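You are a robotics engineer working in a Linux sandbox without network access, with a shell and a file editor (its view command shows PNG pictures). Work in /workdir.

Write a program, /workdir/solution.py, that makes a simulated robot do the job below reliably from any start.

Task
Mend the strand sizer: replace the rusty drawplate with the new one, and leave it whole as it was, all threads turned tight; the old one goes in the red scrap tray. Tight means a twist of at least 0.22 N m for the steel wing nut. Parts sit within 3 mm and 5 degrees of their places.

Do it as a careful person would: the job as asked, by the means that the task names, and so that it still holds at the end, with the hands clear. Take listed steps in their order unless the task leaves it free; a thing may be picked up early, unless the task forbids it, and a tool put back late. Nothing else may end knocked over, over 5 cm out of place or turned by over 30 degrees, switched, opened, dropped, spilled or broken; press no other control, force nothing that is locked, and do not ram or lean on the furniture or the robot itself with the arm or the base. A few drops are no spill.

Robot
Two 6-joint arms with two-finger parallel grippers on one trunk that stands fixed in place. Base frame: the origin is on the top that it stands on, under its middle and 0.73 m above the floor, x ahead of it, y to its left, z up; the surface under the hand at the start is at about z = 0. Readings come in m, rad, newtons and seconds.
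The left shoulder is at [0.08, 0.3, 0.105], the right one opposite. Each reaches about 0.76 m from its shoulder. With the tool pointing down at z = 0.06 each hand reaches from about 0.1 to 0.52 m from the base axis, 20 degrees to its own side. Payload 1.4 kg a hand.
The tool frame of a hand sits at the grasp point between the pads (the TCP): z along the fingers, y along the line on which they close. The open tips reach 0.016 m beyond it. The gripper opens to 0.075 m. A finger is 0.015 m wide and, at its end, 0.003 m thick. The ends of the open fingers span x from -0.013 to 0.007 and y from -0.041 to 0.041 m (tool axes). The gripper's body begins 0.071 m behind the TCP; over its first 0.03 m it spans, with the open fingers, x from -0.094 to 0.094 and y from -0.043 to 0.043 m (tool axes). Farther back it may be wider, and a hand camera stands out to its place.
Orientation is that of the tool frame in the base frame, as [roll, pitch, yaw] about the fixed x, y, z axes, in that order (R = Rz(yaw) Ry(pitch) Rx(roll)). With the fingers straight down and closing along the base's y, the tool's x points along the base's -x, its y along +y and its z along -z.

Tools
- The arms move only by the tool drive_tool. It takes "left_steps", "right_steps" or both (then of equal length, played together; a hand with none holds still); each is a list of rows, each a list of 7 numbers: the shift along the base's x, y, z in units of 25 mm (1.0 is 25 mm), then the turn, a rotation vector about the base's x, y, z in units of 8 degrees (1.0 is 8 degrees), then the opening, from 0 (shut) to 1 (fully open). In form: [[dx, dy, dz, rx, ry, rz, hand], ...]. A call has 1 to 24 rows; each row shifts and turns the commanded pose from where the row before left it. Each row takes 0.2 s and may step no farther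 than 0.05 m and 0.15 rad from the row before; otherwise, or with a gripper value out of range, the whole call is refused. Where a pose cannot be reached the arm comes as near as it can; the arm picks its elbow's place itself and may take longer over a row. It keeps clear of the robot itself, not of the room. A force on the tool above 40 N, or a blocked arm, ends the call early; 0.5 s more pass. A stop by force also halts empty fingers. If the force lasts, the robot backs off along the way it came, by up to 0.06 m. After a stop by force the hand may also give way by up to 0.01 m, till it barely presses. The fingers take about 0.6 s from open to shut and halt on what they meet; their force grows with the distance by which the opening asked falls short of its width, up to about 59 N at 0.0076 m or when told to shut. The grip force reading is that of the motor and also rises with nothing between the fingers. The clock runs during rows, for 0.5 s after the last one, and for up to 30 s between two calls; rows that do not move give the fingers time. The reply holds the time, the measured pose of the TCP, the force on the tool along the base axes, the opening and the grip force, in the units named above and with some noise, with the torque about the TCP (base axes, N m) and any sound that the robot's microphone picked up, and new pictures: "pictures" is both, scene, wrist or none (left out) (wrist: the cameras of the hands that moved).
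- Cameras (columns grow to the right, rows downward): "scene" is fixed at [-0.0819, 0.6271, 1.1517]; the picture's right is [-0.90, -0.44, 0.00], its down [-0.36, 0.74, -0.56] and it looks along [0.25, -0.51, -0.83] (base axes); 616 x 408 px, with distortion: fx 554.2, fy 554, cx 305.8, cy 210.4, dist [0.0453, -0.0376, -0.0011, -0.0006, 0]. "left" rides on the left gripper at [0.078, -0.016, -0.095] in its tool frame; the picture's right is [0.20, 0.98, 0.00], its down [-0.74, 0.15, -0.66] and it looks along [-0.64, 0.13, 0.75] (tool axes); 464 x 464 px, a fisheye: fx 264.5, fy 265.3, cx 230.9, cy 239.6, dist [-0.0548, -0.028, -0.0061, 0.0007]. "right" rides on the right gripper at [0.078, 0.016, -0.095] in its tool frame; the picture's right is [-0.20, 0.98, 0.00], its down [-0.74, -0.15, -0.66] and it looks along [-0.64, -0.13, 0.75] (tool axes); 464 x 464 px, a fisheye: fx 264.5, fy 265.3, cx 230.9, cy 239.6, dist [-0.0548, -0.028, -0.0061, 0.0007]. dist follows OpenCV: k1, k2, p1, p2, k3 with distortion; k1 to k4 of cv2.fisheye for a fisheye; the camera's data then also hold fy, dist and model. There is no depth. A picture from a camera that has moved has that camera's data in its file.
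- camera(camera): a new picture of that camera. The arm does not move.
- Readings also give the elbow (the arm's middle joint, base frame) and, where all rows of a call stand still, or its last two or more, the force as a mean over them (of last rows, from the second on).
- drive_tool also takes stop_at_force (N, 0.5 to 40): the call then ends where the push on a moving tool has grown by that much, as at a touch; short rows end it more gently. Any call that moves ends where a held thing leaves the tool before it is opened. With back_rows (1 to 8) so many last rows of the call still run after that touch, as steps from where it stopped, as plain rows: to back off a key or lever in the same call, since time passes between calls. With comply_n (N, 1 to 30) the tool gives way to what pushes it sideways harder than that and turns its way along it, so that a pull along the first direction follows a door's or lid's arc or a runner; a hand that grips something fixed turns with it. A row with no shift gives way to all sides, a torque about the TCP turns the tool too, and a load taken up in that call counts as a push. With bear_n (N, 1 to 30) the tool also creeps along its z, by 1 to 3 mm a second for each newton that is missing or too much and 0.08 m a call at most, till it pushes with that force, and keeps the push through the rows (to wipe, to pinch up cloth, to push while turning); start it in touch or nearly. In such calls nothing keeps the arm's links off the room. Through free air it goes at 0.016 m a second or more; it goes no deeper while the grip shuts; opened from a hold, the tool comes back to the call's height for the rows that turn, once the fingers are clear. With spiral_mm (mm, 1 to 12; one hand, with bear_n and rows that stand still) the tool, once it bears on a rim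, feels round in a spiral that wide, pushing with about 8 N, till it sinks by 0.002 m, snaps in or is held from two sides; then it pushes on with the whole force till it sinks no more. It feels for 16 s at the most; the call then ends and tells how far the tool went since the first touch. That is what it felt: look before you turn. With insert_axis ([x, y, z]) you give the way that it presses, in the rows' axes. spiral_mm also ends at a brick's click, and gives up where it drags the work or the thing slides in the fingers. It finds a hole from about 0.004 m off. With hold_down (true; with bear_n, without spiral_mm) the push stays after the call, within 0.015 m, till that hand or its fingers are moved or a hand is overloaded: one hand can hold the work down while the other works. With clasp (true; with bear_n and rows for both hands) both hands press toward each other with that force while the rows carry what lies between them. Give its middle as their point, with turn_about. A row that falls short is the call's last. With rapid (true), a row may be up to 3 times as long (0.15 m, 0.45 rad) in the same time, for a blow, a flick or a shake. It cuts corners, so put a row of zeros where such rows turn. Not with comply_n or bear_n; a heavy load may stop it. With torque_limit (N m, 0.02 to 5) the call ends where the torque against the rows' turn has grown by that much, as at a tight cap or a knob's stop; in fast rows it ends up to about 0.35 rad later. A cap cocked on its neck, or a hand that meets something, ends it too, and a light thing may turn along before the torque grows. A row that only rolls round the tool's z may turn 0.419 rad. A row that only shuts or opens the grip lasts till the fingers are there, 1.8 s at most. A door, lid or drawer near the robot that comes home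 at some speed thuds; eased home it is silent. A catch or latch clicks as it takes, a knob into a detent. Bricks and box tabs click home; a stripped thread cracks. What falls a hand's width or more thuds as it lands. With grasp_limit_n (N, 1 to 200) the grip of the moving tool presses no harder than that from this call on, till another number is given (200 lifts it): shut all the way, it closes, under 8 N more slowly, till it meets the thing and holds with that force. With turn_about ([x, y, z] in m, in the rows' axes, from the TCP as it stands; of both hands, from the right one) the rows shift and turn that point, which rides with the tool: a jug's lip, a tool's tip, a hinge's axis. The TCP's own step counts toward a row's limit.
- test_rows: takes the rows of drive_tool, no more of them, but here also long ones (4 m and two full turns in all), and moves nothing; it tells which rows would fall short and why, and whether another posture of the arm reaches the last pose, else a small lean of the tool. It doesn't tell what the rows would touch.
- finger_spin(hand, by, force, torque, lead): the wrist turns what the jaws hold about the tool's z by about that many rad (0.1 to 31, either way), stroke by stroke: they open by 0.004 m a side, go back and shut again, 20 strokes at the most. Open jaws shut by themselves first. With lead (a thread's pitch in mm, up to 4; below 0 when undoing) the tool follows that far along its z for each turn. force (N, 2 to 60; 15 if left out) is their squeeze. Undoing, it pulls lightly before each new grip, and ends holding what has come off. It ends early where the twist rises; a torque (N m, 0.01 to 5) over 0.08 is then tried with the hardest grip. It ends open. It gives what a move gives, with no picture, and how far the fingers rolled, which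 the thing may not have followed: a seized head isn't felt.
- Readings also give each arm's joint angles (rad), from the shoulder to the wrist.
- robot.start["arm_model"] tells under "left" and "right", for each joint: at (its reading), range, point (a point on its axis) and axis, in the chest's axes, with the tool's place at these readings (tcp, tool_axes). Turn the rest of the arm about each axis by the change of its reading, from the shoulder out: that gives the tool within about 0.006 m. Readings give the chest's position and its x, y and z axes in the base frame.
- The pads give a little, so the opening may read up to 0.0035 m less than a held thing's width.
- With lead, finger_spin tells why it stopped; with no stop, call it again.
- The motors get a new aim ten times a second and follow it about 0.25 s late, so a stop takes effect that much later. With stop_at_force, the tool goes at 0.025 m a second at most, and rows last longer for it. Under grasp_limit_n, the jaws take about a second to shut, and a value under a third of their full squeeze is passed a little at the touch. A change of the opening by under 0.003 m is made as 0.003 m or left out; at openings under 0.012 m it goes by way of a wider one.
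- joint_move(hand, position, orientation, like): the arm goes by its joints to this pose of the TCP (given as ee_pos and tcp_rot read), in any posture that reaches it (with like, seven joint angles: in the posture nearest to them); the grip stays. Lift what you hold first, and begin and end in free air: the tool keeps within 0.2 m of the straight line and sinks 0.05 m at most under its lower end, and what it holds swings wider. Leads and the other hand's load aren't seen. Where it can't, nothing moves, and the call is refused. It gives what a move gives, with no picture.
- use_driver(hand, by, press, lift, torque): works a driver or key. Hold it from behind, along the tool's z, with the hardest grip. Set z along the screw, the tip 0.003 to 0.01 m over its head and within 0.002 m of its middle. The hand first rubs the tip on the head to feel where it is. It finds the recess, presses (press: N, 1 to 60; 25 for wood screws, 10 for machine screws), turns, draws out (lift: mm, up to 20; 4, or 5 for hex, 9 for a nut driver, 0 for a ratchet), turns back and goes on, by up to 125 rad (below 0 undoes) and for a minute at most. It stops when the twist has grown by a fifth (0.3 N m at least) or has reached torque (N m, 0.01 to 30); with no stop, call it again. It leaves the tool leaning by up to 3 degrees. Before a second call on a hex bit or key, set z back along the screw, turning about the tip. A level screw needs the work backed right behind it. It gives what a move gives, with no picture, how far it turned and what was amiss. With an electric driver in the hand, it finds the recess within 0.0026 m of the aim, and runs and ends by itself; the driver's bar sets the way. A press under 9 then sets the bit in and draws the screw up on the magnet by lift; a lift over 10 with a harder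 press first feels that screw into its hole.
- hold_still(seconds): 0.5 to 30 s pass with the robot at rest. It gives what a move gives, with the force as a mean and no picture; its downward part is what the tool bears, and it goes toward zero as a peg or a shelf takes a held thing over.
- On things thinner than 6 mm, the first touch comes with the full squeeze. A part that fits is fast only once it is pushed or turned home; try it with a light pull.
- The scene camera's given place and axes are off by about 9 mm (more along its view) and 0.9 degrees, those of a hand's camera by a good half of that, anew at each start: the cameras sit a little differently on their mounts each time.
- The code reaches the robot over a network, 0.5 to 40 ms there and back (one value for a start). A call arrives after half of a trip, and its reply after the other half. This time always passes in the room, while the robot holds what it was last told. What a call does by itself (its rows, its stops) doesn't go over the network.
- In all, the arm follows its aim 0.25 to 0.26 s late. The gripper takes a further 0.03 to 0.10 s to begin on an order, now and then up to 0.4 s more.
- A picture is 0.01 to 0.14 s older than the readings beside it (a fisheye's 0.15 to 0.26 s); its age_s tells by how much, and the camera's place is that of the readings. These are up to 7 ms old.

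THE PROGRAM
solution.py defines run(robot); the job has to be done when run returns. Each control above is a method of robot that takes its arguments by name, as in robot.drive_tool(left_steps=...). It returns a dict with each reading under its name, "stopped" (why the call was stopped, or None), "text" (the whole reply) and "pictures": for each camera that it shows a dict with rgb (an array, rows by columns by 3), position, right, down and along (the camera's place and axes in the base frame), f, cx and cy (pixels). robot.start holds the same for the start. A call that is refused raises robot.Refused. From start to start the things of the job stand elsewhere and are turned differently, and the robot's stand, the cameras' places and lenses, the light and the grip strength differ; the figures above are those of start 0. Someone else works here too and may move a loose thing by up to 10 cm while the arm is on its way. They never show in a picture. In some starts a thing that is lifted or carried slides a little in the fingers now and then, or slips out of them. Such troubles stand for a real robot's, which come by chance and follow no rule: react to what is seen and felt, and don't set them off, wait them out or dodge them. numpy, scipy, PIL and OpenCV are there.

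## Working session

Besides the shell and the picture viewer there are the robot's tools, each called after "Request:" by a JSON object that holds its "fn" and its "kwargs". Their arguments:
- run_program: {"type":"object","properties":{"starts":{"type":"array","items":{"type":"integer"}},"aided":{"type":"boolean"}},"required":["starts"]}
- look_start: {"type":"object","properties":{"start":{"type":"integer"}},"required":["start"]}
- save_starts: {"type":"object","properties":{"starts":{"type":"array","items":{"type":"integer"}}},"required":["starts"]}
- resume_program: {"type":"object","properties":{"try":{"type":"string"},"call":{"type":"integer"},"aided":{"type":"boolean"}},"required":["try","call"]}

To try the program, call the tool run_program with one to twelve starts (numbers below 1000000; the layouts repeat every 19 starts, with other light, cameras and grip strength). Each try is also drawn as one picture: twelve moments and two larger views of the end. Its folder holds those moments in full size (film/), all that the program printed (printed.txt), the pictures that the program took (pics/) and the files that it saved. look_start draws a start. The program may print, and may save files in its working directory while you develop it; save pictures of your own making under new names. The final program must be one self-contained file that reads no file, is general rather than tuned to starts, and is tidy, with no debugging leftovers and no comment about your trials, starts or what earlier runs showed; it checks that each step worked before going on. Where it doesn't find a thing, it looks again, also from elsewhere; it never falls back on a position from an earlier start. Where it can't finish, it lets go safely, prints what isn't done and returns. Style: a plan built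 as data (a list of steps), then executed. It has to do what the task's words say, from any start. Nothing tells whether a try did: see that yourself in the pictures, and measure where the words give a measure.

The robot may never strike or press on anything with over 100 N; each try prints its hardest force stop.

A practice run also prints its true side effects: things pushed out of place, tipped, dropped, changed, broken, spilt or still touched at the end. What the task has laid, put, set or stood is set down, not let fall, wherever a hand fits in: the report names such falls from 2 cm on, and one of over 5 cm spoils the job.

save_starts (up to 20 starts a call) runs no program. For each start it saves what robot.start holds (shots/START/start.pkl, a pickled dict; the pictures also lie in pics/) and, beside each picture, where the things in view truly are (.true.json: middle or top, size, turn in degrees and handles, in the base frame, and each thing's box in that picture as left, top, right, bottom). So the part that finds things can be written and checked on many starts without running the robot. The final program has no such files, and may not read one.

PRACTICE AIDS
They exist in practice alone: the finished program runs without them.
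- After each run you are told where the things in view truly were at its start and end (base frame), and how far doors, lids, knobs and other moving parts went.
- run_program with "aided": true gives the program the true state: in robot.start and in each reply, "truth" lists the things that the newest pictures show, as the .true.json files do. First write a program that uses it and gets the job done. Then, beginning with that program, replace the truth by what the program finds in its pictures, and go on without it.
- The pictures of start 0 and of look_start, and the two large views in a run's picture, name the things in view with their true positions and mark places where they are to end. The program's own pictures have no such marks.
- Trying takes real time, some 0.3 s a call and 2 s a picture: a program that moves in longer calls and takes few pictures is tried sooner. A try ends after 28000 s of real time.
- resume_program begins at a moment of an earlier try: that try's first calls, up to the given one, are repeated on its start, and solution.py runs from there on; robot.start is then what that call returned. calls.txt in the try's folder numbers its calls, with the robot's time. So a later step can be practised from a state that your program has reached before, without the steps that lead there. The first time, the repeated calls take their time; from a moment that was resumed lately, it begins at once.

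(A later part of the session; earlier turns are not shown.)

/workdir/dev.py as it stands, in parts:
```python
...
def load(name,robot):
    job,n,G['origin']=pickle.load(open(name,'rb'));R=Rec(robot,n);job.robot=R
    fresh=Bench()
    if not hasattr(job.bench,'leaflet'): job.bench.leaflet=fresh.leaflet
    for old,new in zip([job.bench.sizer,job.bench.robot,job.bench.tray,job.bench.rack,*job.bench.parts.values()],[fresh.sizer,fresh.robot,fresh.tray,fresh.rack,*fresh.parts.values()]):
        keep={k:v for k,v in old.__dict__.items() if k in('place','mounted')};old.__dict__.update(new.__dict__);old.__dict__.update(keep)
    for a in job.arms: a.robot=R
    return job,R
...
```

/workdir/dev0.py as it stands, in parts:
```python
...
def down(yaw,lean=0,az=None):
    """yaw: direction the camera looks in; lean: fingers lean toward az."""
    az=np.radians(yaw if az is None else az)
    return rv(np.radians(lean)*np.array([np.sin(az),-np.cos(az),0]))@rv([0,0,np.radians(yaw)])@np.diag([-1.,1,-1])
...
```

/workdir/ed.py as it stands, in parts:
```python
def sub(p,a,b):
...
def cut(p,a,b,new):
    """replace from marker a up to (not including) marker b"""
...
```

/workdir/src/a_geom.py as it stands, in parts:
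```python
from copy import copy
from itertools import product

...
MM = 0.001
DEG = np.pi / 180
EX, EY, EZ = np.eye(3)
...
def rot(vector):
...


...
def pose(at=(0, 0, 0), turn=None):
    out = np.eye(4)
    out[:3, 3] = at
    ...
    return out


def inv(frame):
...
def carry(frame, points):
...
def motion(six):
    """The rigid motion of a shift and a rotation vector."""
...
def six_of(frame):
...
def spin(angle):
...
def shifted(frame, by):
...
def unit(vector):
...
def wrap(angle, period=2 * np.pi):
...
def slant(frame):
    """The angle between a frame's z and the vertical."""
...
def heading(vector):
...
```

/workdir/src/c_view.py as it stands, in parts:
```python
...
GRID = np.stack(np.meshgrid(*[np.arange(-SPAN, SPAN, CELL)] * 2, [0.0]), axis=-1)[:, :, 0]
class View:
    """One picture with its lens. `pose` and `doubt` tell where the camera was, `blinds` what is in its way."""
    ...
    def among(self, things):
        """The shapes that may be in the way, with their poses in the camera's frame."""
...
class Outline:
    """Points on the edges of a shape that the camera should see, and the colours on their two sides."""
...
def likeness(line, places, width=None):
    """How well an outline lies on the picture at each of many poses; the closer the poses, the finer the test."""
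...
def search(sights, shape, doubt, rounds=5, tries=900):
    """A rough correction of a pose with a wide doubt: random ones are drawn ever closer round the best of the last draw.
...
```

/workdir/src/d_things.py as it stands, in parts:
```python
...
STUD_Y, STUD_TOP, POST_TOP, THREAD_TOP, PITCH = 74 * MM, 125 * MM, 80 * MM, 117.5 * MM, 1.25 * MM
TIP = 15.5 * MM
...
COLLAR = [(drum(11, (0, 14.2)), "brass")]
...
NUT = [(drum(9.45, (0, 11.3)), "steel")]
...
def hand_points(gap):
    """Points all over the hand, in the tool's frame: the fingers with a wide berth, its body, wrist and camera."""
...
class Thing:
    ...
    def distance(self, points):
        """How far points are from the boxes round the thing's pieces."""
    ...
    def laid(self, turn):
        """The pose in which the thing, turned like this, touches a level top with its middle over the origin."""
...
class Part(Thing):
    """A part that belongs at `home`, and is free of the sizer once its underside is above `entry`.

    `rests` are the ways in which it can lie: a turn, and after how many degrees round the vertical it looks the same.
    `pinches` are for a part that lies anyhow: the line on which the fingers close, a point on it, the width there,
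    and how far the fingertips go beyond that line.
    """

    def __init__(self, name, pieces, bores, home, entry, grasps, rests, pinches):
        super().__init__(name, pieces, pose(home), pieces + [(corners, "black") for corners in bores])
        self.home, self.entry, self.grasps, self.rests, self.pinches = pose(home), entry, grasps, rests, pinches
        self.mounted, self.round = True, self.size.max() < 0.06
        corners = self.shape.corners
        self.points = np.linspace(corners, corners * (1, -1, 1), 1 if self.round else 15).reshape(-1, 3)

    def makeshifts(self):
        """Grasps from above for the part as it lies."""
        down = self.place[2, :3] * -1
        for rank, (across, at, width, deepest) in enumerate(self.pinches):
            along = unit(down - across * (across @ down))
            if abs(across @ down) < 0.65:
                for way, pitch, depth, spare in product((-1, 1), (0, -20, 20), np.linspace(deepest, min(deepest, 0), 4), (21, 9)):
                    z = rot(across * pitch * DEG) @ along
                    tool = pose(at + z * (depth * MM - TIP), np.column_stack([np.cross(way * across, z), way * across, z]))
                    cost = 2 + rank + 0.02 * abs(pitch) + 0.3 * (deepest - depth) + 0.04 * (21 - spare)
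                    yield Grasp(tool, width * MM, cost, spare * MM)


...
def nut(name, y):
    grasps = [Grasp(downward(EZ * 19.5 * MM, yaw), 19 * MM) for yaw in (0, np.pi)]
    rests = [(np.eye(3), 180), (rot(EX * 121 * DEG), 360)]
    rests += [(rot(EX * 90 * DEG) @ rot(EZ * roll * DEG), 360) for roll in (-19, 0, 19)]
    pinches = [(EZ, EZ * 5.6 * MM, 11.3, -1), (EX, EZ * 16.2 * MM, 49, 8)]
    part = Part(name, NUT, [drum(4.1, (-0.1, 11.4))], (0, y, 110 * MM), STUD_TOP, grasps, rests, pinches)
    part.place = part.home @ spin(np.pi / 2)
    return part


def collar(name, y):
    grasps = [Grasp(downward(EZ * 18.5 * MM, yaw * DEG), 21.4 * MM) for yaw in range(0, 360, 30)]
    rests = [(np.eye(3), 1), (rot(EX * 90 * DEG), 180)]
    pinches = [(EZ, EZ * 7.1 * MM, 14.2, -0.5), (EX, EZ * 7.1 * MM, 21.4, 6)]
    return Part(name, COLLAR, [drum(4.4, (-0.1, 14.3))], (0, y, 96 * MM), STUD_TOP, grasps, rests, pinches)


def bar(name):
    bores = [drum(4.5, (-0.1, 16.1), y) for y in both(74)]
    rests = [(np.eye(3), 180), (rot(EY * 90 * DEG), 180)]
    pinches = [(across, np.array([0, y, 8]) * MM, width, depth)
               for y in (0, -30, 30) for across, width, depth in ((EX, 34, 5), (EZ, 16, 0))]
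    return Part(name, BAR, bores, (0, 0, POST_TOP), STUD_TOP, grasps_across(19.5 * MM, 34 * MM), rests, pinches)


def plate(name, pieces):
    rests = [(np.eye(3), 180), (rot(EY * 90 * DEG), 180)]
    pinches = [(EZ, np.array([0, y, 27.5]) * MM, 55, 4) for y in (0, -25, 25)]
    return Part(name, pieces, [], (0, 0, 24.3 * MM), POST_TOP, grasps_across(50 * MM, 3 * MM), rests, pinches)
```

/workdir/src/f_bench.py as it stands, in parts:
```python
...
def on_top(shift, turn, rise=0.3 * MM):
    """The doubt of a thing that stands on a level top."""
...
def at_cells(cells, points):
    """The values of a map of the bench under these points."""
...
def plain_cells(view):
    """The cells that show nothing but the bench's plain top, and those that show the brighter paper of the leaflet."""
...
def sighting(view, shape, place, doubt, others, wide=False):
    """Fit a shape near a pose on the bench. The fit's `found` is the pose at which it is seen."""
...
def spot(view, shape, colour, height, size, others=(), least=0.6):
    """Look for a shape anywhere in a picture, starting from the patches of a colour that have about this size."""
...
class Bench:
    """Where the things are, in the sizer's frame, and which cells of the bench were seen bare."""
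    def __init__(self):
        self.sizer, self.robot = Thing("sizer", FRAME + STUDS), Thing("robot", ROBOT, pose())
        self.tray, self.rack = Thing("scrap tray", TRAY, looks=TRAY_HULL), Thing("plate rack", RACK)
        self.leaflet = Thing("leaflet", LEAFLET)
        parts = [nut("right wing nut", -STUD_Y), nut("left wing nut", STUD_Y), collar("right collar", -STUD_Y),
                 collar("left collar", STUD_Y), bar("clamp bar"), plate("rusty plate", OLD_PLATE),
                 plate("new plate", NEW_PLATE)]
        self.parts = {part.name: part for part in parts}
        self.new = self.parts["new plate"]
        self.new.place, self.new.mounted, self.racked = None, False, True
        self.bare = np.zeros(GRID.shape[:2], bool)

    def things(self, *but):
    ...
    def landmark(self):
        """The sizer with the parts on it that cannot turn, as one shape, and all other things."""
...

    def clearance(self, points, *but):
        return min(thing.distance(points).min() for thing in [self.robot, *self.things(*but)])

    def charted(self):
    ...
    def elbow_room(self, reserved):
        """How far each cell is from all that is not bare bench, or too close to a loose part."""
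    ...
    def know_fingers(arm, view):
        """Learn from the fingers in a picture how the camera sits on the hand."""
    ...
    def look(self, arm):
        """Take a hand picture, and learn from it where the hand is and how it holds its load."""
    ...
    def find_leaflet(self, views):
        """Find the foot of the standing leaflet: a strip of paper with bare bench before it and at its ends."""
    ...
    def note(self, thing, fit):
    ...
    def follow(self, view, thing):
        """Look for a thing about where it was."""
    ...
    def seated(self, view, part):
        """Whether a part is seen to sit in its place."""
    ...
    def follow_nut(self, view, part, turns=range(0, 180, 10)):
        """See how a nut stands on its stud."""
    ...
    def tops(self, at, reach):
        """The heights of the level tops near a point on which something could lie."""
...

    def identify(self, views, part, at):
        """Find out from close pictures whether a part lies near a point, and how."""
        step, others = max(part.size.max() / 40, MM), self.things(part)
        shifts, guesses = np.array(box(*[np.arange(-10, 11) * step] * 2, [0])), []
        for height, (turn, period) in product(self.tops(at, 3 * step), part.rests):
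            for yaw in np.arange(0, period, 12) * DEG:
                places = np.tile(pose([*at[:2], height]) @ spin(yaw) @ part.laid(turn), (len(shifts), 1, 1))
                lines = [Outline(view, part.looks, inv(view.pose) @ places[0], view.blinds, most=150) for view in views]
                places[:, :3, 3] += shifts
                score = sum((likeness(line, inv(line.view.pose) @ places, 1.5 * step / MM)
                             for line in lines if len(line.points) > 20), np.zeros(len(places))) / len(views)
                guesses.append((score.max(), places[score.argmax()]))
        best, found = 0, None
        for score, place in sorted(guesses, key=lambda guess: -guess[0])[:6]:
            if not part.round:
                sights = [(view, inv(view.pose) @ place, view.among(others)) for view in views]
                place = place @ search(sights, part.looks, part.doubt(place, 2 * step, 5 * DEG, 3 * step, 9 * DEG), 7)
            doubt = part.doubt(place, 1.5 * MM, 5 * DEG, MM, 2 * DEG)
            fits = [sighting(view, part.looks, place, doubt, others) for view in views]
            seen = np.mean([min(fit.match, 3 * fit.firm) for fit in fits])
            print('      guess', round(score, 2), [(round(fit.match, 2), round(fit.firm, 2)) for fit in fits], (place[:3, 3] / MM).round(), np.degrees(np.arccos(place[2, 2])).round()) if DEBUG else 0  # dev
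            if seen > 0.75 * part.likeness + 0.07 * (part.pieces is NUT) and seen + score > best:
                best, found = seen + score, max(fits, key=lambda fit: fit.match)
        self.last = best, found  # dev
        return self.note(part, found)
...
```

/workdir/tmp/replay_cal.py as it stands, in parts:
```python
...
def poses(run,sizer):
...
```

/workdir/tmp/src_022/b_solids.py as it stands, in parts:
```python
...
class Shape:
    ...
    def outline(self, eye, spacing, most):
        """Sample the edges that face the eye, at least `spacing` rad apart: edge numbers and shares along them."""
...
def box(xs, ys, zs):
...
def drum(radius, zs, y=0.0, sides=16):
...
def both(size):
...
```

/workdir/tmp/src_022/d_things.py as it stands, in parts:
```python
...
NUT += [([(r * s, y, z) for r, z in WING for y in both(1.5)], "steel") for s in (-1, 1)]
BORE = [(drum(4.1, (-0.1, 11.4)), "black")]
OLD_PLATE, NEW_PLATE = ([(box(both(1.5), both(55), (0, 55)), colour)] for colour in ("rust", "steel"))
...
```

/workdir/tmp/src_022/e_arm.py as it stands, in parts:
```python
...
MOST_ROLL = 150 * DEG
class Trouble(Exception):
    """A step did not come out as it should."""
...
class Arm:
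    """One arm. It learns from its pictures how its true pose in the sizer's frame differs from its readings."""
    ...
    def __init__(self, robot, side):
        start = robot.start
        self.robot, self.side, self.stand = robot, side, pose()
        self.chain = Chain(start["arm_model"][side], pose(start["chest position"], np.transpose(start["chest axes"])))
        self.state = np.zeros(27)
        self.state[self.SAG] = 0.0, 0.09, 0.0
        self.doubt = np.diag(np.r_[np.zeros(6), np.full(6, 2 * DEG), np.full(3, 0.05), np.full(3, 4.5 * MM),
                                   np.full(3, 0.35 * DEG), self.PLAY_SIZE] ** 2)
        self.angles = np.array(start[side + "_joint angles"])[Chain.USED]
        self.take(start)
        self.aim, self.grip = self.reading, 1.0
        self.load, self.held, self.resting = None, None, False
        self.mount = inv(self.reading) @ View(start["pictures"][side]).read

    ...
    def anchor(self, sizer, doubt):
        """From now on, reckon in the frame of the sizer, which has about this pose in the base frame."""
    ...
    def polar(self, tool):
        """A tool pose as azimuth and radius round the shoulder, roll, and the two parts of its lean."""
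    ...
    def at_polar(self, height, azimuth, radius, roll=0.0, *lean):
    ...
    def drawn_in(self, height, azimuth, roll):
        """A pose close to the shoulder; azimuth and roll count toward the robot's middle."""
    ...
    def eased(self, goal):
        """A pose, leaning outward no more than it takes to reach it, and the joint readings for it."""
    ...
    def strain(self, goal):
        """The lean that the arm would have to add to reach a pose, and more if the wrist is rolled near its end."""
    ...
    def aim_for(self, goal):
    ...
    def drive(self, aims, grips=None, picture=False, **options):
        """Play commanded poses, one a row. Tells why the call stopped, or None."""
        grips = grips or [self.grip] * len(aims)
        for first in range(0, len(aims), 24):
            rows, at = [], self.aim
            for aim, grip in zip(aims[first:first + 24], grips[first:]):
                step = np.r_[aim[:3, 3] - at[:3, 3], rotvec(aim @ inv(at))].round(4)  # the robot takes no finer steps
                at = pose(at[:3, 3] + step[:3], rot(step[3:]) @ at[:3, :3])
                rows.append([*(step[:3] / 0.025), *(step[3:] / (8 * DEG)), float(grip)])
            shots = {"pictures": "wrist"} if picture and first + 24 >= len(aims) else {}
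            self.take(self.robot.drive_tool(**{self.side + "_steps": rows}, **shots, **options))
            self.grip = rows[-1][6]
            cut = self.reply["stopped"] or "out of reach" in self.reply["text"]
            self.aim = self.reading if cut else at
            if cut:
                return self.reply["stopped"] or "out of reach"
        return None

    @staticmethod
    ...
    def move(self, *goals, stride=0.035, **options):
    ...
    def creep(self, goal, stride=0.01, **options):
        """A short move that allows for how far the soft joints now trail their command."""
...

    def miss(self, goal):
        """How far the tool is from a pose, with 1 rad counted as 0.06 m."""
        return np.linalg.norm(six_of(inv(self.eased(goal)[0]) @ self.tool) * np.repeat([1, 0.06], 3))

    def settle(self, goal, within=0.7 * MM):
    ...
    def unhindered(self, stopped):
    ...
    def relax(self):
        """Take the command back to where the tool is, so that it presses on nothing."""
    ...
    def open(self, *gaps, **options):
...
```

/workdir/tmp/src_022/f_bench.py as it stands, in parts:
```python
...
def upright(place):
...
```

View /workdir/tmp/c.png

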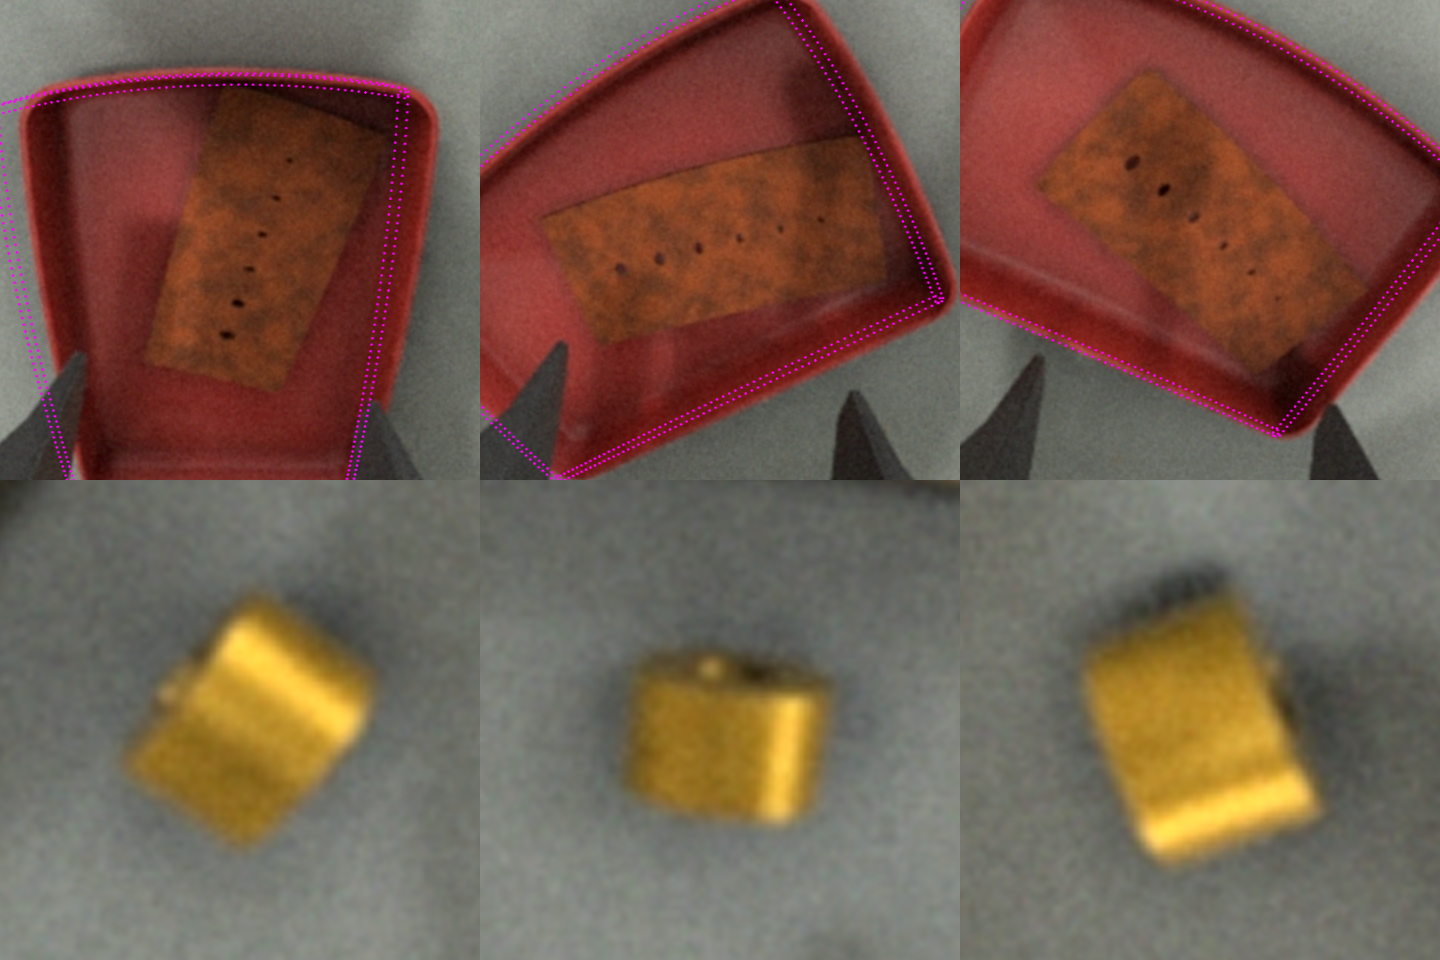

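```bash
cd /workdir && python3 - <<'E'
from ed import *
# ---- things
sub('d','''    def __init__(self, name, pieces, bores, home, entry, grasps, rests, pinches):
        super().__init__(name, pieces, pose(home), pieces + [(corners, "black") for corners in bores])''','''    def __init__(self, name, pieces, bores, home, entry, grasps, rests, pinches):
        super().__init__(name, pieces, pose(home), pieces + bores)''')
sub('d','''[drum(4.1, (-0.1, 11.4))]''','''[(drum(4.1, (-0.1, 11.4)), "black")]''')
sub('d','''    return Part(name, COLLAR, [drum(4.4, (-0.1, 14.3))], (0''','''    return Part(name, COLLAR, [], (0''')
sub('d','''[drum(4.5, (-0.1, 16.1), y) for y in both(74)]''','''[(drum(4.5, (-0.1, 16.1), y), "black") for y in both(74)]''')
sub('d','''MM, 55, 4) for y''','''MM, 55, 4.5) for y''')
sub('d','''    part = Part(name, NUT, [(drum(4.1, (-0.1, 11.4)), "black")], (0, y, 110 * MM), STUD_TOP, grasps, rests, pinches)
    part.place = part.home @ spin(np.pi / 2)
''','''    part = Part(name, NUT, [(drum(4.1, (-0.1, 11.4)), "black")], (0, y, 110 * MM), STUD_TOP, grasps, rests, pinches)
    part.place, part.seat = part.home @ spin(np.pi / 2), pose((0, y, THREAD_TOP))
''')
sub('d','''        self.mounted, self.round = True, self.size.max() < 0.06
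''','''        self.seat, self.mounted, self.round = self.home, True, self.size.max() < 0.06
''')
sub('d','''    """A part that belongs at `home`, and is free of the sizer once its underside is above `entry`.
''','''    """A part that belongs at `home`, sinks to `seat` by its weight, and is free once its underside is above `entry`.
''')
sub('d','''    def makeshifts(self):''','''    def lowest(self, place):
        return carry(place, self.shape.corners)[:, 2].min()

    def off_seat(self):
        """How far the part is from its seat, whichever way round it is."""
        middle = np.linalg.norm(carry(self.place, self.middle) - carry(self.seat, self.middle))
        turn = slant(self.place) if self.round else max(slant(self.place), abs(self.place[1, 0]))
        return middle + turn * self.size.max() / 2

    def makeshifts(self):''')
sub('d','''        down = self.place[2, :3] * -1
''','''        down = -self.place[2, :3]
''')
sub('d','''                    cost = 2 + rank + 0.02''','''                    cost = 2 + 0.6 * rank + 0.02''')
# ---- arm
sub('e','''        self.load, self.held, self.resting = None, None, False''','''        self.load, self.grasp, self.held, self.resting = None, None, None, False''')
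sub('e','''            self.aim = self.reading if cut else at
''','''            self.aim = self.reading if cut else at
            if self.load and self.gap < max(self.grasp.width - 5.5 * MM, 0.7 * MM):
                lost, self.load = self.load, None
                raise Trouble(f"the {lost.name} has slipped out of the fingers")
''')
sub('e','''    def miss(self, goal):''','''    def reckon_anew(self):
        """In free air the tool is close to its command. If it seems far off, a stop has changed the command."""
        if np.linalg.norm(six_of(inv(self.aim) @ self.reading) * np.repeat([1, 0.1], 3)) > 5 * MM:
            self.aim = self.reading

    def miss(self, goal):''')
# ---- bench
cut('f','    def identify(',None,'''    def guesses(self, part, at):
        """The poses in which a part could lie near a point."""
        return [pose([*at[:2], height]) @ spin(yaw * DEG) @ part.laid(turn)
                for height in self.tops(at, 0.08 * part.size.max() + 2 * MM)
                for turn, period in part.rests for yaw in range(0, period, 12)]

    def identify(self, views, part, guesses):
        """Find out from close pictures whether a part lies near one of these poses."""
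        step = max(part.size.max() / 40, MM)
        others = [thing for thing in self.things(part) if thing.distance(guesses[0][:3, 3]) < part.size.max()]
        shifts, ranking = np.array(box(*[np.arange(-10, 11) * step] * 2, [0])), []
        for guess in guesses if views else ():
            places = np.tile(guess, (len(shifts), 1, 1))
            places[:, :3, 3] += shifts
            lines = [Outline(view, part.looks, inv(view.pose) @ guess, view.among(others), 150) for view in views]
            score = sum((likeness(line, inv(line.view.pose) @ places, 1.5 * step / MM)
                         for line in lines if len(line.points) > 20), np.zeros(len(places))) / len(views)
            ranking.append((score.max(), places[score.argmax()]))
        best, found = 0, None
        for score, place in sorted(ranking, key=lambda guess: -guess[0])[:6 if part.round else 4]:
            if not part.round:
                sights = [(view, inv(view.pose) @ place, view.among(others)) for view in views]
                place = place @ search(sights, part.looks, part.doubt(place, 2 * step, 5 * DEG, 3 * step, 9 * DEG), 7, 600)
            doubt = part.doubt(place, 1.5 * MM, 5 * DEG, MM, 2 * DEG)
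            fits = [sighting(view, part.looks, place, doubt, self.things(part)) for view in views]
            seen = np.mean([min(fit.match, 3 * fit.firm) for fit in fits if len(fit.outline.points) > 20] or 0)
            print('      guess', round(score, 2), np.round([(fit.match, fit.firm, fit.count) for fit in fits], 2).tolist(), (place[:3, 3] / MM).round(), np.degrees(np.arccos(place[2, 2].clip(-1, 1))).round()) if DEBUG else 0  # dev
            if seen > 0.3 + 0.25 * part.likeness and seen + score > best:
                best, found = seen + score, max(fits, key=lambda fit: fit.match * fit.count)
        self.last = best, found  # dev
        return self.note(part, found)
DEBUG = False  # dev
''')
sub('f','''    def clearance(self, points, *but):
        return''','''    def clearance(self, points, *but):
        """How close points come to the things on the bench."""
        return''')
E
cat > src/g_job.py <<'E'
from f_bench import *  # dev


# ---------------------------------------------------------------- moving about

REST_HEIGHT, VIEW_HEIGHT = 0.165, 0.185


def swept(tools, gap, load=None, held=None):
    """Points all over a hand and its load, at each of these tool poses."""
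    points = np.vstack([hand_points(gap)] + ([carry(held, load.points)] if load else []))
    return np.vstack([carry(tool, points) for tool in tools])


class Mover:
    """Takes the hands about the bench, one at a time, and looks for things."""

    def __init__(self, robot):
        self.robot, self.bench = robot, Bench()
        self.arms = [Arm(robot, side) for side in ("left", "right")]

    def nearest(self, at):
        return min(self.arms, key=lambda arm: arm.polar(pose(at))[1])

    def travel(self, arm, goal):
        for other in self.arms:
            if other is not arm:
                self.rest(other)
        self.go(arm, goal)

    def go(self, arm, goal):
        """Go up, round the shoulder and down to a pose, no higher than it takes to keep clear of all things."""
        arm.resting, start = False, arm.tool
        ends = arm.polar(start), arm.polar(goal)
        way, turn = np.linalg.norm((goal - start)[:2, 3]), np.linalg.norm((ends[1] - ends[0])[2:])
        stations = np.linspace(*ends, 3 + 2 * int(max(way / 0.022, turn / 0.3)))
        for height in max(start[2, 3], goal[2, 3]) + np.arange(0, 0.2, 0.006):
            path = [arm.eased(arm.at_polar(height, *station))[0] for station in stations]
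            points = swept(path, arm.gap, arm.load, arm.held)
            if height > 0.19 or min(self.bench.clearance(points, arm.load), points[:, 2].min()) > 9 * MM:
                break
        legs = [path[:1]] if height > start[2, 3] + 4 * MM else []
        legs += [path[2::2], [goal]] if height > goal[2, 3] + 4 * MM else [[*path[2:-1:2], goal]]
        for leg in legs:
            arm.unhindered(arm.move(*leg, stride=0.028 if arm.load else 0.035))
        arm.reckon_anew()

    def rest(self, arm):
        if not arm.resting:
            self.go(arm, arm.drawn_in(REST_HEIGHT, -10 * DEG, 0))
            arm.resting = True

    def withdraw(self):
        for arm in self.arms:
            self.rest(arm)

    def scene_view(self):
        self.withdraw()
        view = View(self.robot.camera(camera="scene")["pictures"]["scene"])
        view.pose = self.arms[0].stand @ view.read
        return view

    def sweep(self, arm):
        """Pictures from a raised hand, from the robot's middle round to the hand's own side."""
        for roll in (45, -25, -90):
            self.travel(arm, arm.drawn_in(VIEW_HEIGHT, 45 * DEG, roll * DEG))
            yield self.bench.look(arm)

    def close_views(self, at, size):
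        """Pictures of something of this size at a point, from close by and from three sides."""
        arm, views = self.nearest(at), []
        azimuth, radius = arm.polar(pose(at))[:2]
        for roll in (-60, 0, 60):
            for height in np.arange(min(at[2] + 0.045 + size / 2, REST_HEIGHT), 0.2, 0.01):
                tool = arm.at_polar(height, azimuth, np.clip(radius, 0.14, 0.45), roll * DEG) @ pose(EX * -0.02)
                if arm.strain(tool) < 0.5 and self.bench.clearance(swept(arm.eased(tool)[:1], 0.075)) > 15 * MM:
                    self.travel(arm, tool)
                    if arm.grip < 1:
                        arm.open(0.075)
                    views.append(self.bench.look(arm))
                    break
        return views

    def views(self):
        """Pictures of the whole bench, from one place after another."""
        yield self.scene_view()
        for arm in self.arms:
            yield from self.sweep(arm)

    def find(self, thing, view=None):
        """Find the tray or the rack anywhere in a picture, or else anywhere on the bench."""
        if not (view and self.bench.find(view, thing) or any(self.bench.find(view, thing) for view in self.views())):
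            raise Trouble(f"the {thing.name} is nowhere to be seen")

    def find_sizer(self):
        bench = self.bench
        for view in self.views():
            fit = spot(view, bench.landmark()[0], "green", 94 * MM, bench.parts["clamp bar"].size[:2], least=0.4)
            if fit:
                eye, seen = view.pose[:3, 3], fit.found[:3, 3]
                sizer = pose(eye + (seen - eye) * eye[2] / (eye[2] - seen[2]), upright(fit.found))
                for arm in self.arms:
                    arm.anchor(sizer, on_top(20 * MM, 2 * DEG, 2 * MM))
                bench.sizer.place, bench.robot.place = pose(), inv(sizer)
                view.pose = inv(sizer) @ view.pose
                bench.bare |= plain_cells(view)[0]
                return
        raise Trouble("the sizer is nowhere to be seen")

    def survey(self):
        """Find the sizer, the tray, the rack with the new plate, and the bench's bare places."""
        bench = self.bench
        if bench.sizer.place is None:
            for arm in self.arms:
                bench.know_fingers(arm, View(self.robot.start["pictures"][arm.side]))
            self.find_sizer()
        views = []
        for arm in self.arms:
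            for view in self.sweep(arm):
                bench.find(view, bench.rack if arm.side == "right" else bench.tray)
                views.append(view)
        bench.find_leaflet(views)
        bench.robot.place = motion(np.mean([arm.state[arm.STAND] for arm in self.arms], axis=0)) @ self.arms[0].stand
        for thing in (bench.rack, bench.tray):
            if thing.place is None:
                self.find(thing)

    def tours(self, part):
        """Sets of pictures that between them show all places where a part may have got to."""
        for arm in sorted(self.arms, key=lambda arm: arm.resting):
            yield list(self.sweep(arm))
        for at in box((0, 0.1), both(0.09), [0.11]):
            yield self.close_views(np.array(at), part.size.max())
        yield [self.scene_view()]

    def seek(self, part):
        """Find a part that has slipped or was moved. It may have fallen into its place, or lie anywhere and anyhow."""
        bench, size, tried = self.bench, part.size.max(), []
        views = self.close_views(part.seat[:3, 3], size)
        seats = [part.seat @ spin(yaw * DEG) for yaw in range(0, 180 if part.pieces is NUT else 1, 12)]
        if bench.identify(views, part, seats):
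            return
        for views in chain([views], self.tours(part)):
            oddities = sorted((oddity for view in views for oddity in bench.oddities(view, part)), key=lambda odd: -odd[0])
            for _, at in [oddity for oddity in oddities if oddity[0] > 0.25 * size * part.size[2] / 2][:4]:
                if all(np.linalg.norm((at - other)[:2]) > 0.2 * size + 5 * MM for other in tried):
                    tried.append(at)
                    close = self.close_views(at, size)
                    spots = [spot for view in close for _, spot in bench.oddities(view, part)]
                    spots = [spot for spot in spots if np.linalg.norm((spot - at)[:2]) < 0.5 * size + 0.015]
                    if spots and bench.identify(close, part, bench.guesses(part, np.median(spots, axis=0))):
                        return
        raise Trouble(f"the {part.name} is nowhere to be seen")


# ---------------------------------------------------------------- taking and placing parts

class Handler(Mover):
    """Takes parts, and sets them down on the bench or into their places."""

    def holder(self, part):
        return next((arm for arm in self.arms if arm.load is part), None)

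    def choose(self, part, *places):
        """The arm and the grasp that serve best to take a part and to bring it to these places."""
        charted, floor = self.bench.charted(), part.lowest(part.place) - 0.3 * MM

        def cost(arm, grasp):
            first = part.place @ grasp.tool
            roll, points = abs(arm.polar(first)[2]), swept([first], grasp.opening)
            if first[2, 2] > -0.72 or roll > MOST_ROLL - 5 * DEG or points[:, 2].min() < floor:
                return np.inf
            room = self.bench.clearance(points + EZ * 2 * MM, part)
            if room < 0.5 * MM:
                return np.inf
            tools = [place @ grasp.tool for place in places]
            if part.round or grasp.makeshift:
                tools = [arm.at_polar(tool[2, 3], *arm.polar(tool)[:2]) for tool in tools]
            onward = sum(4 * arm.strain(tool) + 0.3 * arm.polar(tool)[1] for tool in tools)
            return (4 * arm.strain(first) + 0.3 * arm.polar(first)[1] + (min(onward, 1.5) if grasp.makeshift else onward)
                    + grasp.makeshift + 0.01 * roll + slant(first) + 3 * abs(grasp.tool[1, 3])
                    + 20 * max(0, 12 * MM - room) + 200 * max(0, 3 * MM - room)
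                    + (not part.mounted) * (1 - at_cells(charted, points[points[:, 2] < first[2, 3] + 0.11]).mean()))

        least, best = np.inf, None
        for grasp in part.grasps + ([] if part.mounted else sorted(part.makeshifts(), key=lambda grasp: grasp.makeshift)):
            for arm in self.arms if grasp.makeshift < least else ():
                value = cost(arm, grasp)
                if value < least:
                    least, best = value, (arm, grasp)
        if best is None:
            raise Trouble(f"no hand gets at the {part.name}")
        return best

    @staticmethod
    def above(part, place, tool):
        """The shift that takes the fingertips from round a part to just clear of it and of its stud."""
        up, points = unit(EZ - tool[:3, 1] * tool[2, 1]), carry(place, part.shape.corners)
        if part.round and place[2, 3] > POST_TOP:
            points = np.vstack([points, [*place[:2, 3], STUD_TOP]])
        return up * (((points - tool[:3, 3]) @ up).max() + TIP + 10 * MM)

    def reach_for(self, arm, part, grasp):
        """Bring the open fingers round a part, steering by pictures."""
        rise = self.above(part, part.place, part.place @ grasp.tool)
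        self.travel(arm, shifted(part.place @ grasp.tool, rise))
        arm.open(grasp.opening)
        self.watch(arm, part)
        arm.settle(shifted(part.place @ grasp.tool, rise), 2 * MM)
        arm.unhindered(arm.creep(shifted(part.place @ grasp.tool, unit(rise) * 2 * MM), 12 * MM, stop_at_force=25))
        self.watch(arm, part, strict=not grasp.makeshift)
        arm.settle(part.place @ grasp.tool, MM)

    def watch(self, arm, part, strict=True):
        """Take a picture, and see where exactly a loose part is."""
        view = self.bench.look(arm)
        if not (part.mounted or self.bench.follow(view, part)) and strict:
            part.place = None
            raise Trouble(f"the {part.name} is not where it was")

    @staticmethod
    def grip(arm, part, grasp):
        arm.open(grasp.width + 4 * MM, max(grasp.width - 9 * MM, 0), grasp_limit_n=200)
        if not max(-4.5 * MM, 0.7 * MM - grasp.width) < arm.gap - grasp.width < 2 * MM:
            raise Trouble(f"the fingers did not close on the {part.name}")

    def lift(self, arm, part, grasp):
        """Draw a gripped part straight up till it is free, and see how it has come along."""
        arm.load, arm.grasp, arm.held = part, grasp, inv(arm.tool) @ part.place
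        part.place, part.mounted = None, False
        self.bench.racked &= part is not self.bench.new
        self.draw_up(arm)
        self.bench.look(arm)

    @staticmethod
    def draw_up(arm):
        part, place = arm.load, arm.tool @ arm.held
        threaded = np.linalg.norm((place - part.home)[:2, 3]) < 0.01
        rise = part.entry + 10 * MM - place[2, 3] if threaded else min(0.026, REST_HEIGHT - arm.tool[2, 3])
        if rise > 2 * MM:
            arm.unhindered(arm.creep(shifted(arm.tool, EZ * rise), 8 * MM, stop_at_force=30))

    def pick(self, part, *places):
        """The arm that holds a part, after picking it up if none does."""
        if not self.holder(part):
            arm, grasp = self.choose(part, *places)
            self.reach_for(arm, part, grasp)
            self.grip(arm, part, grasp)
            self.lift(arm, part, grasp)
        return self.holder(part)

    def take(self, part, *places):
        """The arm that holds a part properly. One that lies awkwardly is first set up on a bare place."""
        for _ in range(3):
            arm = self.pick(part, *places)
            if not arm.grasp.makeshift:
                return arm
            self.park(arm)
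        raise Trouble(f"the {part.name} does not stay upright")

    @staticmethod
    def lower(arm, tool, beyond=5 * MM):
        """Go down to a pose and a little beyond, till the load bears. Tells how far above the pose that was."""
        near, stopped = shifted(tool, EZ * 5 * MM), None
        if arm.tool[2, 3] > near[2, 3] + 3 * MM:
            stopped = arm.creep(near, 8 * MM, stop_at_force=18)
        stopped = stopped or arm.creep(shifted(tool, -EZ * beyond), 2 * MM, stop_at_force=8)
        if stopped and "force" not in stopped:
            arm.unhindered(stopped)
        return arm.tool[2, 3] - tool[2, 3]

    def release(self, arm, place):
        """Let go of a load that comes to rest at this place, and draw the fingers clear of it."""
        part, grasp = arm.load, arm.grasp
        arm.relax()
        away = self.above(part, arm.tool @ arm.held, arm.tool)
        arm.load, part.place = None, place
        if abs(arm.tool[2, 1]) > 0.5:
            arm.open(grasp.width + 6 * MM)
        else:
            arm.open(grasp.width + 4 * MM, grasp.opening)
        arm.unhindered(arm.move(shifted(arm.tool, away), stride=0.015))

    def lay_flat(self, arm, toward):
        """Let a plate that stands on its edge sink flat, leaning on a finger all the way."""
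        part = arm.load
        arm.relax()
        start, stand = arm.tool, upright(arm.tool @ arm.held)
        way = np.sign(stand[:3, 0] @ toward)
        tips, aims, gaps = start[2, 3] - stand[2, 3] - TIP, [], []
        for lean in np.repeat(np.arange(0, 91, 6), 2) * DEG:
            reach, height = part.size[2] * np.sin(lean), np.clip(part.size[2] * np.cos(lean) - 20 * MM, 6 * MM, tips)
            gap = 12 * MM + 63 * MM * np.sin(lean) ** 2
            shift = way * stand[:3, 0] * (reach + 2 * MM - gap / 2) * (lean > 0) + EZ * (height - tips)
            aims.append(arm.aim_for(shifted(start, shift)))
            gaps.append(gap / 0.075)
        arm.load, part.place = None, stand @ pose((way * 1.5 * MM, 0, 1.5 * MM), rot(EY * way * np.pi / 2))
        arm.unhindered(arm.drive(aims, gaps))
        arm.unhindered(arm.move(shifted(arm.tool, EZ * 0.06), stride=0.015))

    @staticmethod
    def stance(part, grasp, held):
        """How a held part can be set on the bench: upright, or as nearly so as the hand can lean."""
        tool, hand = inv(held), hand_points(grasp.width + 6 * MM)
        lean, axis = np.arccos(np.clip(-tool[2, 2], -1, 1)), unit(np.cross(EZ, tool[:3, 2]))
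        for most in np.arange(55, -1, -5) * DEG:
            place = part.laid(rot(axis * max(lean - most, 0)))
            if (carry(place @ tool, hand)[:, 2] > 0.1 * (TIP - hand[:, 2]) - MM).all():
                break
        return place

    def parking(self, arm, part, grasp, held, reserved=()):
        """A bare place for a part, close to the sizer, with room for the hand."""
        bench, stance = self.bench, self.stance(part, grasp, held)
        room, charted = bench.elbow_room(list(reserved)), bench.charted()
        cells = GRID[::4, ::4].reshape(-1, 3)
        offsets, lean = (cells - arm.shoulder)[:, :2], slant(stance @ inv(held))
        radius = np.linalg.norm(offsets, axis=1) - 0.1 * lean
        usable = (at_cells(room, cells) > 25 * MM) & (radius > 0.16) & (radius < 0.4 - 0.08 * lean)
        cells, azimuths, options = cells[usable], heading(offsets[usable].T), []
        for yaw in np.arange(-180, 180, 30 if part.round and lean < 0.3 else 15) * DEG:
            place = spin(yaw) @ stance
            tool = place @ inv(held)
            least = at_cells(room, cells[:, None] + carry(place, part.points)).min(1)
            hand = swept([tool], grasp.opening)
            known = at_cells(charted, cells[:, None] + hand[hand_points(0)[:, 2] > -0.11]).all(1)
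            roll = abs(wrap(arm.polar(tool)[2] + arm.azimuth(tool[:3, 3]) - azimuths))
            askew = lean * abs(wrap(heading(tool[:3, 2]) - azimuths))
            cost = np.linalg.norm(cells - part.home[:3, 3] * (1, 1, 0), axis=1) - 2 * least.clip(0, 0.04)
            good = known & (least > 12 * MM) & (roll < 100 * DEG) & (askew < 0.7)
            options += [(value, shifted(place, at)) for value, at in zip((cost + 0.01 * roll + 0.05 * askew)[good], cells[good])]
        for _, place in sorted(options, key=lambda option: option[0]):
            tools = [shifted(place @ inv(held), EZ * rise) for rise in (0, 0.03)]
            tools.append(shifted(tools[0], self.above(part, place, tools[0])))
            if bench.clearance(swept(tools, grasp.opening), part) > 18 * MM and not any(map(arm.strain, tools)):
                return place
        raise Trouble(f"there is no bare place for the {part.name}")

    def set_down(self, arm, place, leeway=6 * MM):
        """Lower the load from just above a place till it bears there."""
        arm.settle(shifted(place @ inv(arm.held), EZ * 0.015), 2 * MM)
        if self.lower(arm, place @ inv(arm.held), 8 * MM) > leeway:
            self.bench.bare &= np.linalg.norm(GRID - place[:3, 3], axis=2) > arm.load.size.max()
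            raise Trouble(f"something is in the way of the {arm.load.name}")

    def park(self, arm):
        """Set the load down on the bench. The bar's place is kept free for it."""
        part, bar, reserved = arm.load, self.bench.parts["clamp bar"], []
        if bar.mounted:
            porter, grasp = self.choose(bar, self.freed(bar))
            reserved = [copy(bar)]
            reserved[0].place = self.parking(porter, bar, grasp, inv(grasp.tool))
        place = self.parking(arm, part, arm.grasp, arm.held, reserved)
        self.travel(arm, shifted(place @ inv(arm.held), EZ * 0.02))
        self.bench.look(arm)
        self.set_down(arm, place)
        place = arm.tool @ arm.held
        self.release(arm, pose([*place[:2, 3], part.lowest(place)], upright(place)))
        self.watch(arm, part, strict=False)

    @staticmethod
    def freed(part, by=6 * MM):
        """A part's place straight above its home, just free of the sizer."""
        return pose([*part.home[:2, 3], part.entry + by])

    def sidestep(self, arm):
        """Take a plate to the side of the sizer, so that it passes the studs at a distance."""
        beside = shifted(self.freed(arm.load, 10 * MM), EX * np.sign(arm.shoulder[0]) * 0.045)
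        self.travel(arm, beside @ inv(arm.held))

    @staticmethod
    def aim(arm, place):
        """The tool pose that brings the load to a place. A round part keeps its turn."""
        if arm.load.round:
            place = pose(place[:3, 3], upright(arm.tool @ arm.held))
        return place @ inv(arm.held)

    def insert(self, arm, roll=0.0):
        """Bring the load over its place, line it up by pictures and lower it till it is seated."""
        part = arm.load
        over = self.freed(part, 10 * MM) @ inv(arm.held)
        if part.entry < STUD_TOP and np.linalg.norm((arm.tool - over)[:2, 3]) > 0.01:
            self.sidestep(arm)
        self.travel(arm, arm.at_polar(over[2, 3], *arm.polar(over)[:2], roll) if part.round else over)
        for rise, within in ((7 * MM, MM), (4 * MM, 0.6 * MM)):
            self.bench.look(arm)
            arm.settle(self.aim(arm, self.freed(part, rise)), within)
        if self.lower(arm, self.aim(arm, self.freed(part, -4 * MM)), 2 * MM) > MM:
            raise Trouble(f"the {part.name} did not go in")
        if self.lower(arm, self.aim(arm, part.seat)) > 3.5 * MM:
            raise Trouble(f"the {part.name} stuck on its way down")


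# ---------------------------------------------------------------- the steps of the job

STROKE_END, WINGS_PASS = 90 * DEG, 64 * MM


class Job(Handler):

    def take_off(self, part):
        if self.holder(part) or part.lowest(part.place) > 4 * MM or slant(part.place) > 3 * DEG:
            self.park(self.pick(part, self.freed(part)))

    def put_on(self, part):
        if not part.mounted:
            arm = self.take(part, self.freed(part), part.home)
            self.insert(arm)
            self.release(arm, part.home)
            if not self.bench.seated(self.bench.look(arm), part):
                part.place = None
                raise Trouble(f"the {part.name} does not sit in its place")
        part.place, part.mounted = part.home, True

    def in_tray(self, part):
        corners = carry(inv(self.bench.tray.place) @ part.place, part.shape.corners)
        return (abs(corners) < self.bench.tray.size * (0.5, 0.5, 1) + 5 * MM).all()

    def scrap(self, part):
        """Lay the plate in the tray. One that has slipped into the tray is laid down anew if a hand gets at it."""
        tray, stand = self.bench.tray, pose((-24 * MM, 0, 4 * MM))
        try:
            arm = self.pick(part, self.freed(part), tray.place @ stand) if part.mounted else self.pick(part, tray.place @ stand)
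        except Trouble:
            if part.place is not None and self.in_tray(part):
                return
            raise
        if np.linalg.norm(arm.tool[:2, 3]) < 0.03 and not arm.grasp.makeshift:
            self.sidestep(arm)
        if arm.grasp.makeshift:
            stand = shifted(part.laid(rot(EY * np.sign(inv(arm.held)[0, 2]) * np.pi / 2)), EZ * 4 * MM)
        turns = (shifted(spin(turn) @ pose(turn=stand), stand[:3, 3] * (np.cos(turn * bool(arm.grasp.makeshift)), 1, 1))
                 for turn in (0, np.pi))
        stand = min(turns, key=lambda stand: abs(arm.polar(tray.place @ stand @ inv(arm.held))[2]))
        self.travel(arm, shifted(tray.place @ stand, EZ * 0.04) @ inv(arm.held))
        view = self.bench.look(arm)
        if not self.bench.follow(view, tray):
            self.find(tray, view)
            raise Trouble("the tray is not where it was")
        arm.settle(shifted(tray.place @ stand, EZ * 0.03) @ inv(arm.held), 2 * MM)
        if self.lower(arm, tray.place @ stand @ inv(arm.held), 8 * MM) > 12 * MM:
            raise Trouble("the plate did not reach the tray's floor")
        if arm.grasp.makeshift:
            self.release(arm, arm.tool @ arm.held)
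        else:
            self.lay_flat(arm, tray.place[:3, 0])
        self.watch(arm, part, strict=False)

    # ---- the wing nuts

    @staticmethod
    def on_nut(arm, part, roll):
        at = carry(part.place, part.grasps[0].tool[:3, 3])
        return arm.at_polar(at[2], *arm.polar(pose(at))[:2], roll)

    def rolling(self, arm, part, to, lead=0.0):
        """The commands that roll the hand round a stud, rising by `lead` for each rad."""
        start = arm.polar(arm.tool)[2]
        rolls = np.linspace(start, to, 2 + int(abs(to - start) / 0.402))[1:]
        return arm.way(arm.aim, [shifted(self.on_nut(arm, part, roll), EZ * lead * (roll - start)) for roll in rolls])

    def stroke(self, arm, part, to, limit):
        """Turn a gripped nut along its thread. Tells why the turn stopped short, or None."""
        start, lead = arm.polar(arm.tool)[2], PITCH / (2 * np.pi)
        stopped = arm.drive(self.rolling(arm, part, to, lead), torque_limit=limit)
        turned = arm.polar(arm.tool)[2] - start
        part.place = shifted(part.place @ spin(turned), EZ * lead * turned)
        return stopped

    def regrip(self, arm, part, roll):
        """Open wide, roll back over the wings and take the hub again."""
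        aims = [arm.aim] + self.rolling(arm, part, roll)
        arm.unhindered(arm.drive(aims, [WINGS_PASS / 0.075] * len(aims)))
        self.grip(arm, part, part.grasps[0])

    @staticmethod
    def wing_roll(arm, part, way):
        """The roll at which the fingers lie along the wings, at the start of a stroke this way round."""
        roll = heading(part.place[:3, 0]) - arm.azimuth(part.place[:3, 3])
        return wrap(roll + way * 30 * DEG, np.pi) - way * 30 * DEG

    def take_hub(self, part, way):
        """Take a nut that is on its stud by its hub. Where the wings were misjudged, a light grip finds the way."""
        arm, grasp = self.nearest(part.place[:3, 3]), part.grasps[0]
        over = self.above(part, part.place, part.place @ grasp.tool)
        self.travel(arm, shifted(self.on_nut(arm, part, self.wing_roll(arm, part, way)), over))
        arm.open(WINGS_PASS)
        self.bench.look(arm)
        roll = arm.polar(arm.tool)[2]
        arm.settle(shifted(self.on_nut(arm, part, roll), over), 2 * MM)
        arm.unhindered(arm.creep(shifted(self.on_nut(arm, part, roll), EZ * 2 * MM), 12 * MM, stop_at_force=25))
        self.bench.follow_nut(self.bench.look(arm), part)
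        for _ in range(7):
            roll = self.wing_roll(arm, part, way)
            arm.unhindered(arm.drive(self.rolling(arm, part, roll)))
            arm.settle(self.on_nut(arm, part, roll), MM)
            arm.open(0, grasp_limit_n=8)
            if arm.gap < grasp.width - 6 * MM:
                part.place, part.mounted = None, False
                raise Trouble(f"the {part.name} is not on its stud")
            if arm.gap < grasp.width + 1.5 * MM:
                self.grip(arm, part, grasp)
                return arm
            arm.open(WINGS_PASS)
            part.place = part.place @ spin(27 * DEG)
        raise Trouble(f"the fingers do not get at the hub of the {part.name}")

    @staticmethod
    def comes_off(arm):
        """Whether the gripped nut follows a light pull."""
        start, aim = arm.tool, arm.aim
        arm.creep(shifted(start, EZ * 7 * MM), 3.5 * MM)
        if arm.tool[2, 3] - start[2, 3] > 4 * MM:
            return True
        arm.drive(arm.line(arm.aim, aim, 7 * MM))
        return False

    def unscrew(self, part):
        if part.mounted:
            arm = self.take_hub(part, 1)
            for _ in range(20):
                stopped = self.stroke(arm, part, STROKE_END, 0.35)
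                if (stopped or part.place[2, 3] > THREAD_TOP - 2 * MM) and self.comes_off(arm):
                    part.place = shifted(part.place, EZ * 6 * MM)
                    self.lift(arm, part, part.grasps[0])
                    break
                arm.unhindered(stopped)
                self.regrip(arm, part, -STROKE_END)
            else:
                raise Trouble(f"the {part.name} does not come off")
        self.take_off(part)

    def screw_on(self, part):
        if part.mounted:
            arm = self.take_hub(part, -1)
        else:
            arm = self.take(part, self.freed(part))
            self.insert(arm, STROKE_END)
            arm.relax()
            part.place, part.mounted, arm.load = pose(part.seat[:3, 3], upright(arm.tool @ arm.held)), True, None
        for _ in range(20):
            if self.stroke(arm, part, -STROKE_END, 0.3):
                break
            self.regrip(arm, part, STROKE_END)
        else:
            raise Trouble(f"the {part.name} does not get tight")
        if part.place[2, 3] > part.home[2, 3] + 3 * MM:
            raise Trouble(f"the {part.name} stopped short of its collar")
        self.tighten(arm, part)
        arm.relax()
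        arm.open(part.grasps[0].width + 6 * MM, WINGS_PASS)
        arm.unhindered(arm.move(shifted(arm.tool, self.above(part, part.place, arm.tool)), stride=0.015))
        self.bench.follow_nut(self.bench.look(arm), part)

    @staticmethod
    def tighten(arm, part):
        """Turn on in small steps till the twist is well over what is asked."""
        enough = max(arm.torque[2] + 0.35, 0.5)
        for _ in range(15):
            arm.unhindered(arm.drive([arm.aim @ spin(4 * DEG)] * 3))
            print('   tz', arm.torque[2], np.degrees(arm.polar(arm.tool)[2]))  # dev
            if arm.torque[2] > enough:
                return
        raise Trouble(f"the {part.name} does not get tight")

    # ---- going through the plan

    def clear_hands(self):
        """Bring each working hand up into free air; an empty one opens first."""
        for arm in self.arms:
            if arm.load:
                self.draw_up(arm)
            elif not arm.resting:
                arm.open(min(arm.gap + 0.02, 0.075))
                arm.move(shifted(arm.tool, EZ * np.clip(0.155 - arm.tool[2, 3], 0.005, 0.05)), stride=0.015)

    def recover(self, afresh):
        """After a trouble: free the hands and find what is lost. To start `afresh`, a load is set down."""
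        self.clear_hands()
        for arm in self.arms:
            if afresh and arm.load and arm.load.entry == STUD_TOP:
                self.park(arm)
        for part in self.bench.parts.values():
            if part.place is None and not self.holder(part) and not (part is self.bench.new and self.bench.racked):
                self.seek(part)
                if part.off_seat() < 4 * MM:
                    part.place, part.mounted = pose(part.seat[:3, 3], part.place if part.round else None), True

    def attempt(self, action, *arguments):
        """Do something, and anew after each trouble. Tells whether it is done."""
        for tried in range(8):
            try:
                if tried:
                    self.recover(afresh=tried % 3 == 0)
                action(*arguments)
                return True
            except (Trouble, self.robot.Refused, ValueError, cv2.error) as trouble:
                print(f"Trouble: {trouble}")
                import traceback; traceback.print_exc() if not isinstance(trouble, Trouble) else 0  # dev
        return False

    def let_go(self):
        """Set down what is held, and draw both hands back."""
        self.clear_hands()
        for arm in self.arms:
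            if arm.load:
                self.park(arm)
        self.withdraw()


PLAN = [
    ("survey", None),
    ("unscrew", "right wing nut"),
    ("unscrew", "left wing nut"),
    ("take_off", "left collar"),
    ("take_off", "right collar"),
    ("take_off", "clamp bar"),
    ("scrap", "rusty plate"),
    ("put_on", "new plate"),
    ("put_on", "clamp bar"),
    ("put_on", "right collar"),
    ("put_on", "left collar"),
    ("screw_on", "left wing nut"),
    ("screw_on", "right wing nut"),
    ("withdraw", None),
]
E
python3 - <<'E'
import sys; sys.path.insert(0,'/workdir')
from ed import *
sub('a','from itertools import product','from itertools import chain, product')
E
grep -n "chain" src/e_arm.py | head -3
```

```text
57:        self.chain = Chain(start["arm_model"][side], pose(start["chest position"], np.transpose(start["chest axes"])))
84:        exact = self.chain.inverse(self.reading, rough)
94:        levers = -self.chain.forward(angles)[1][2, 1:4]
```

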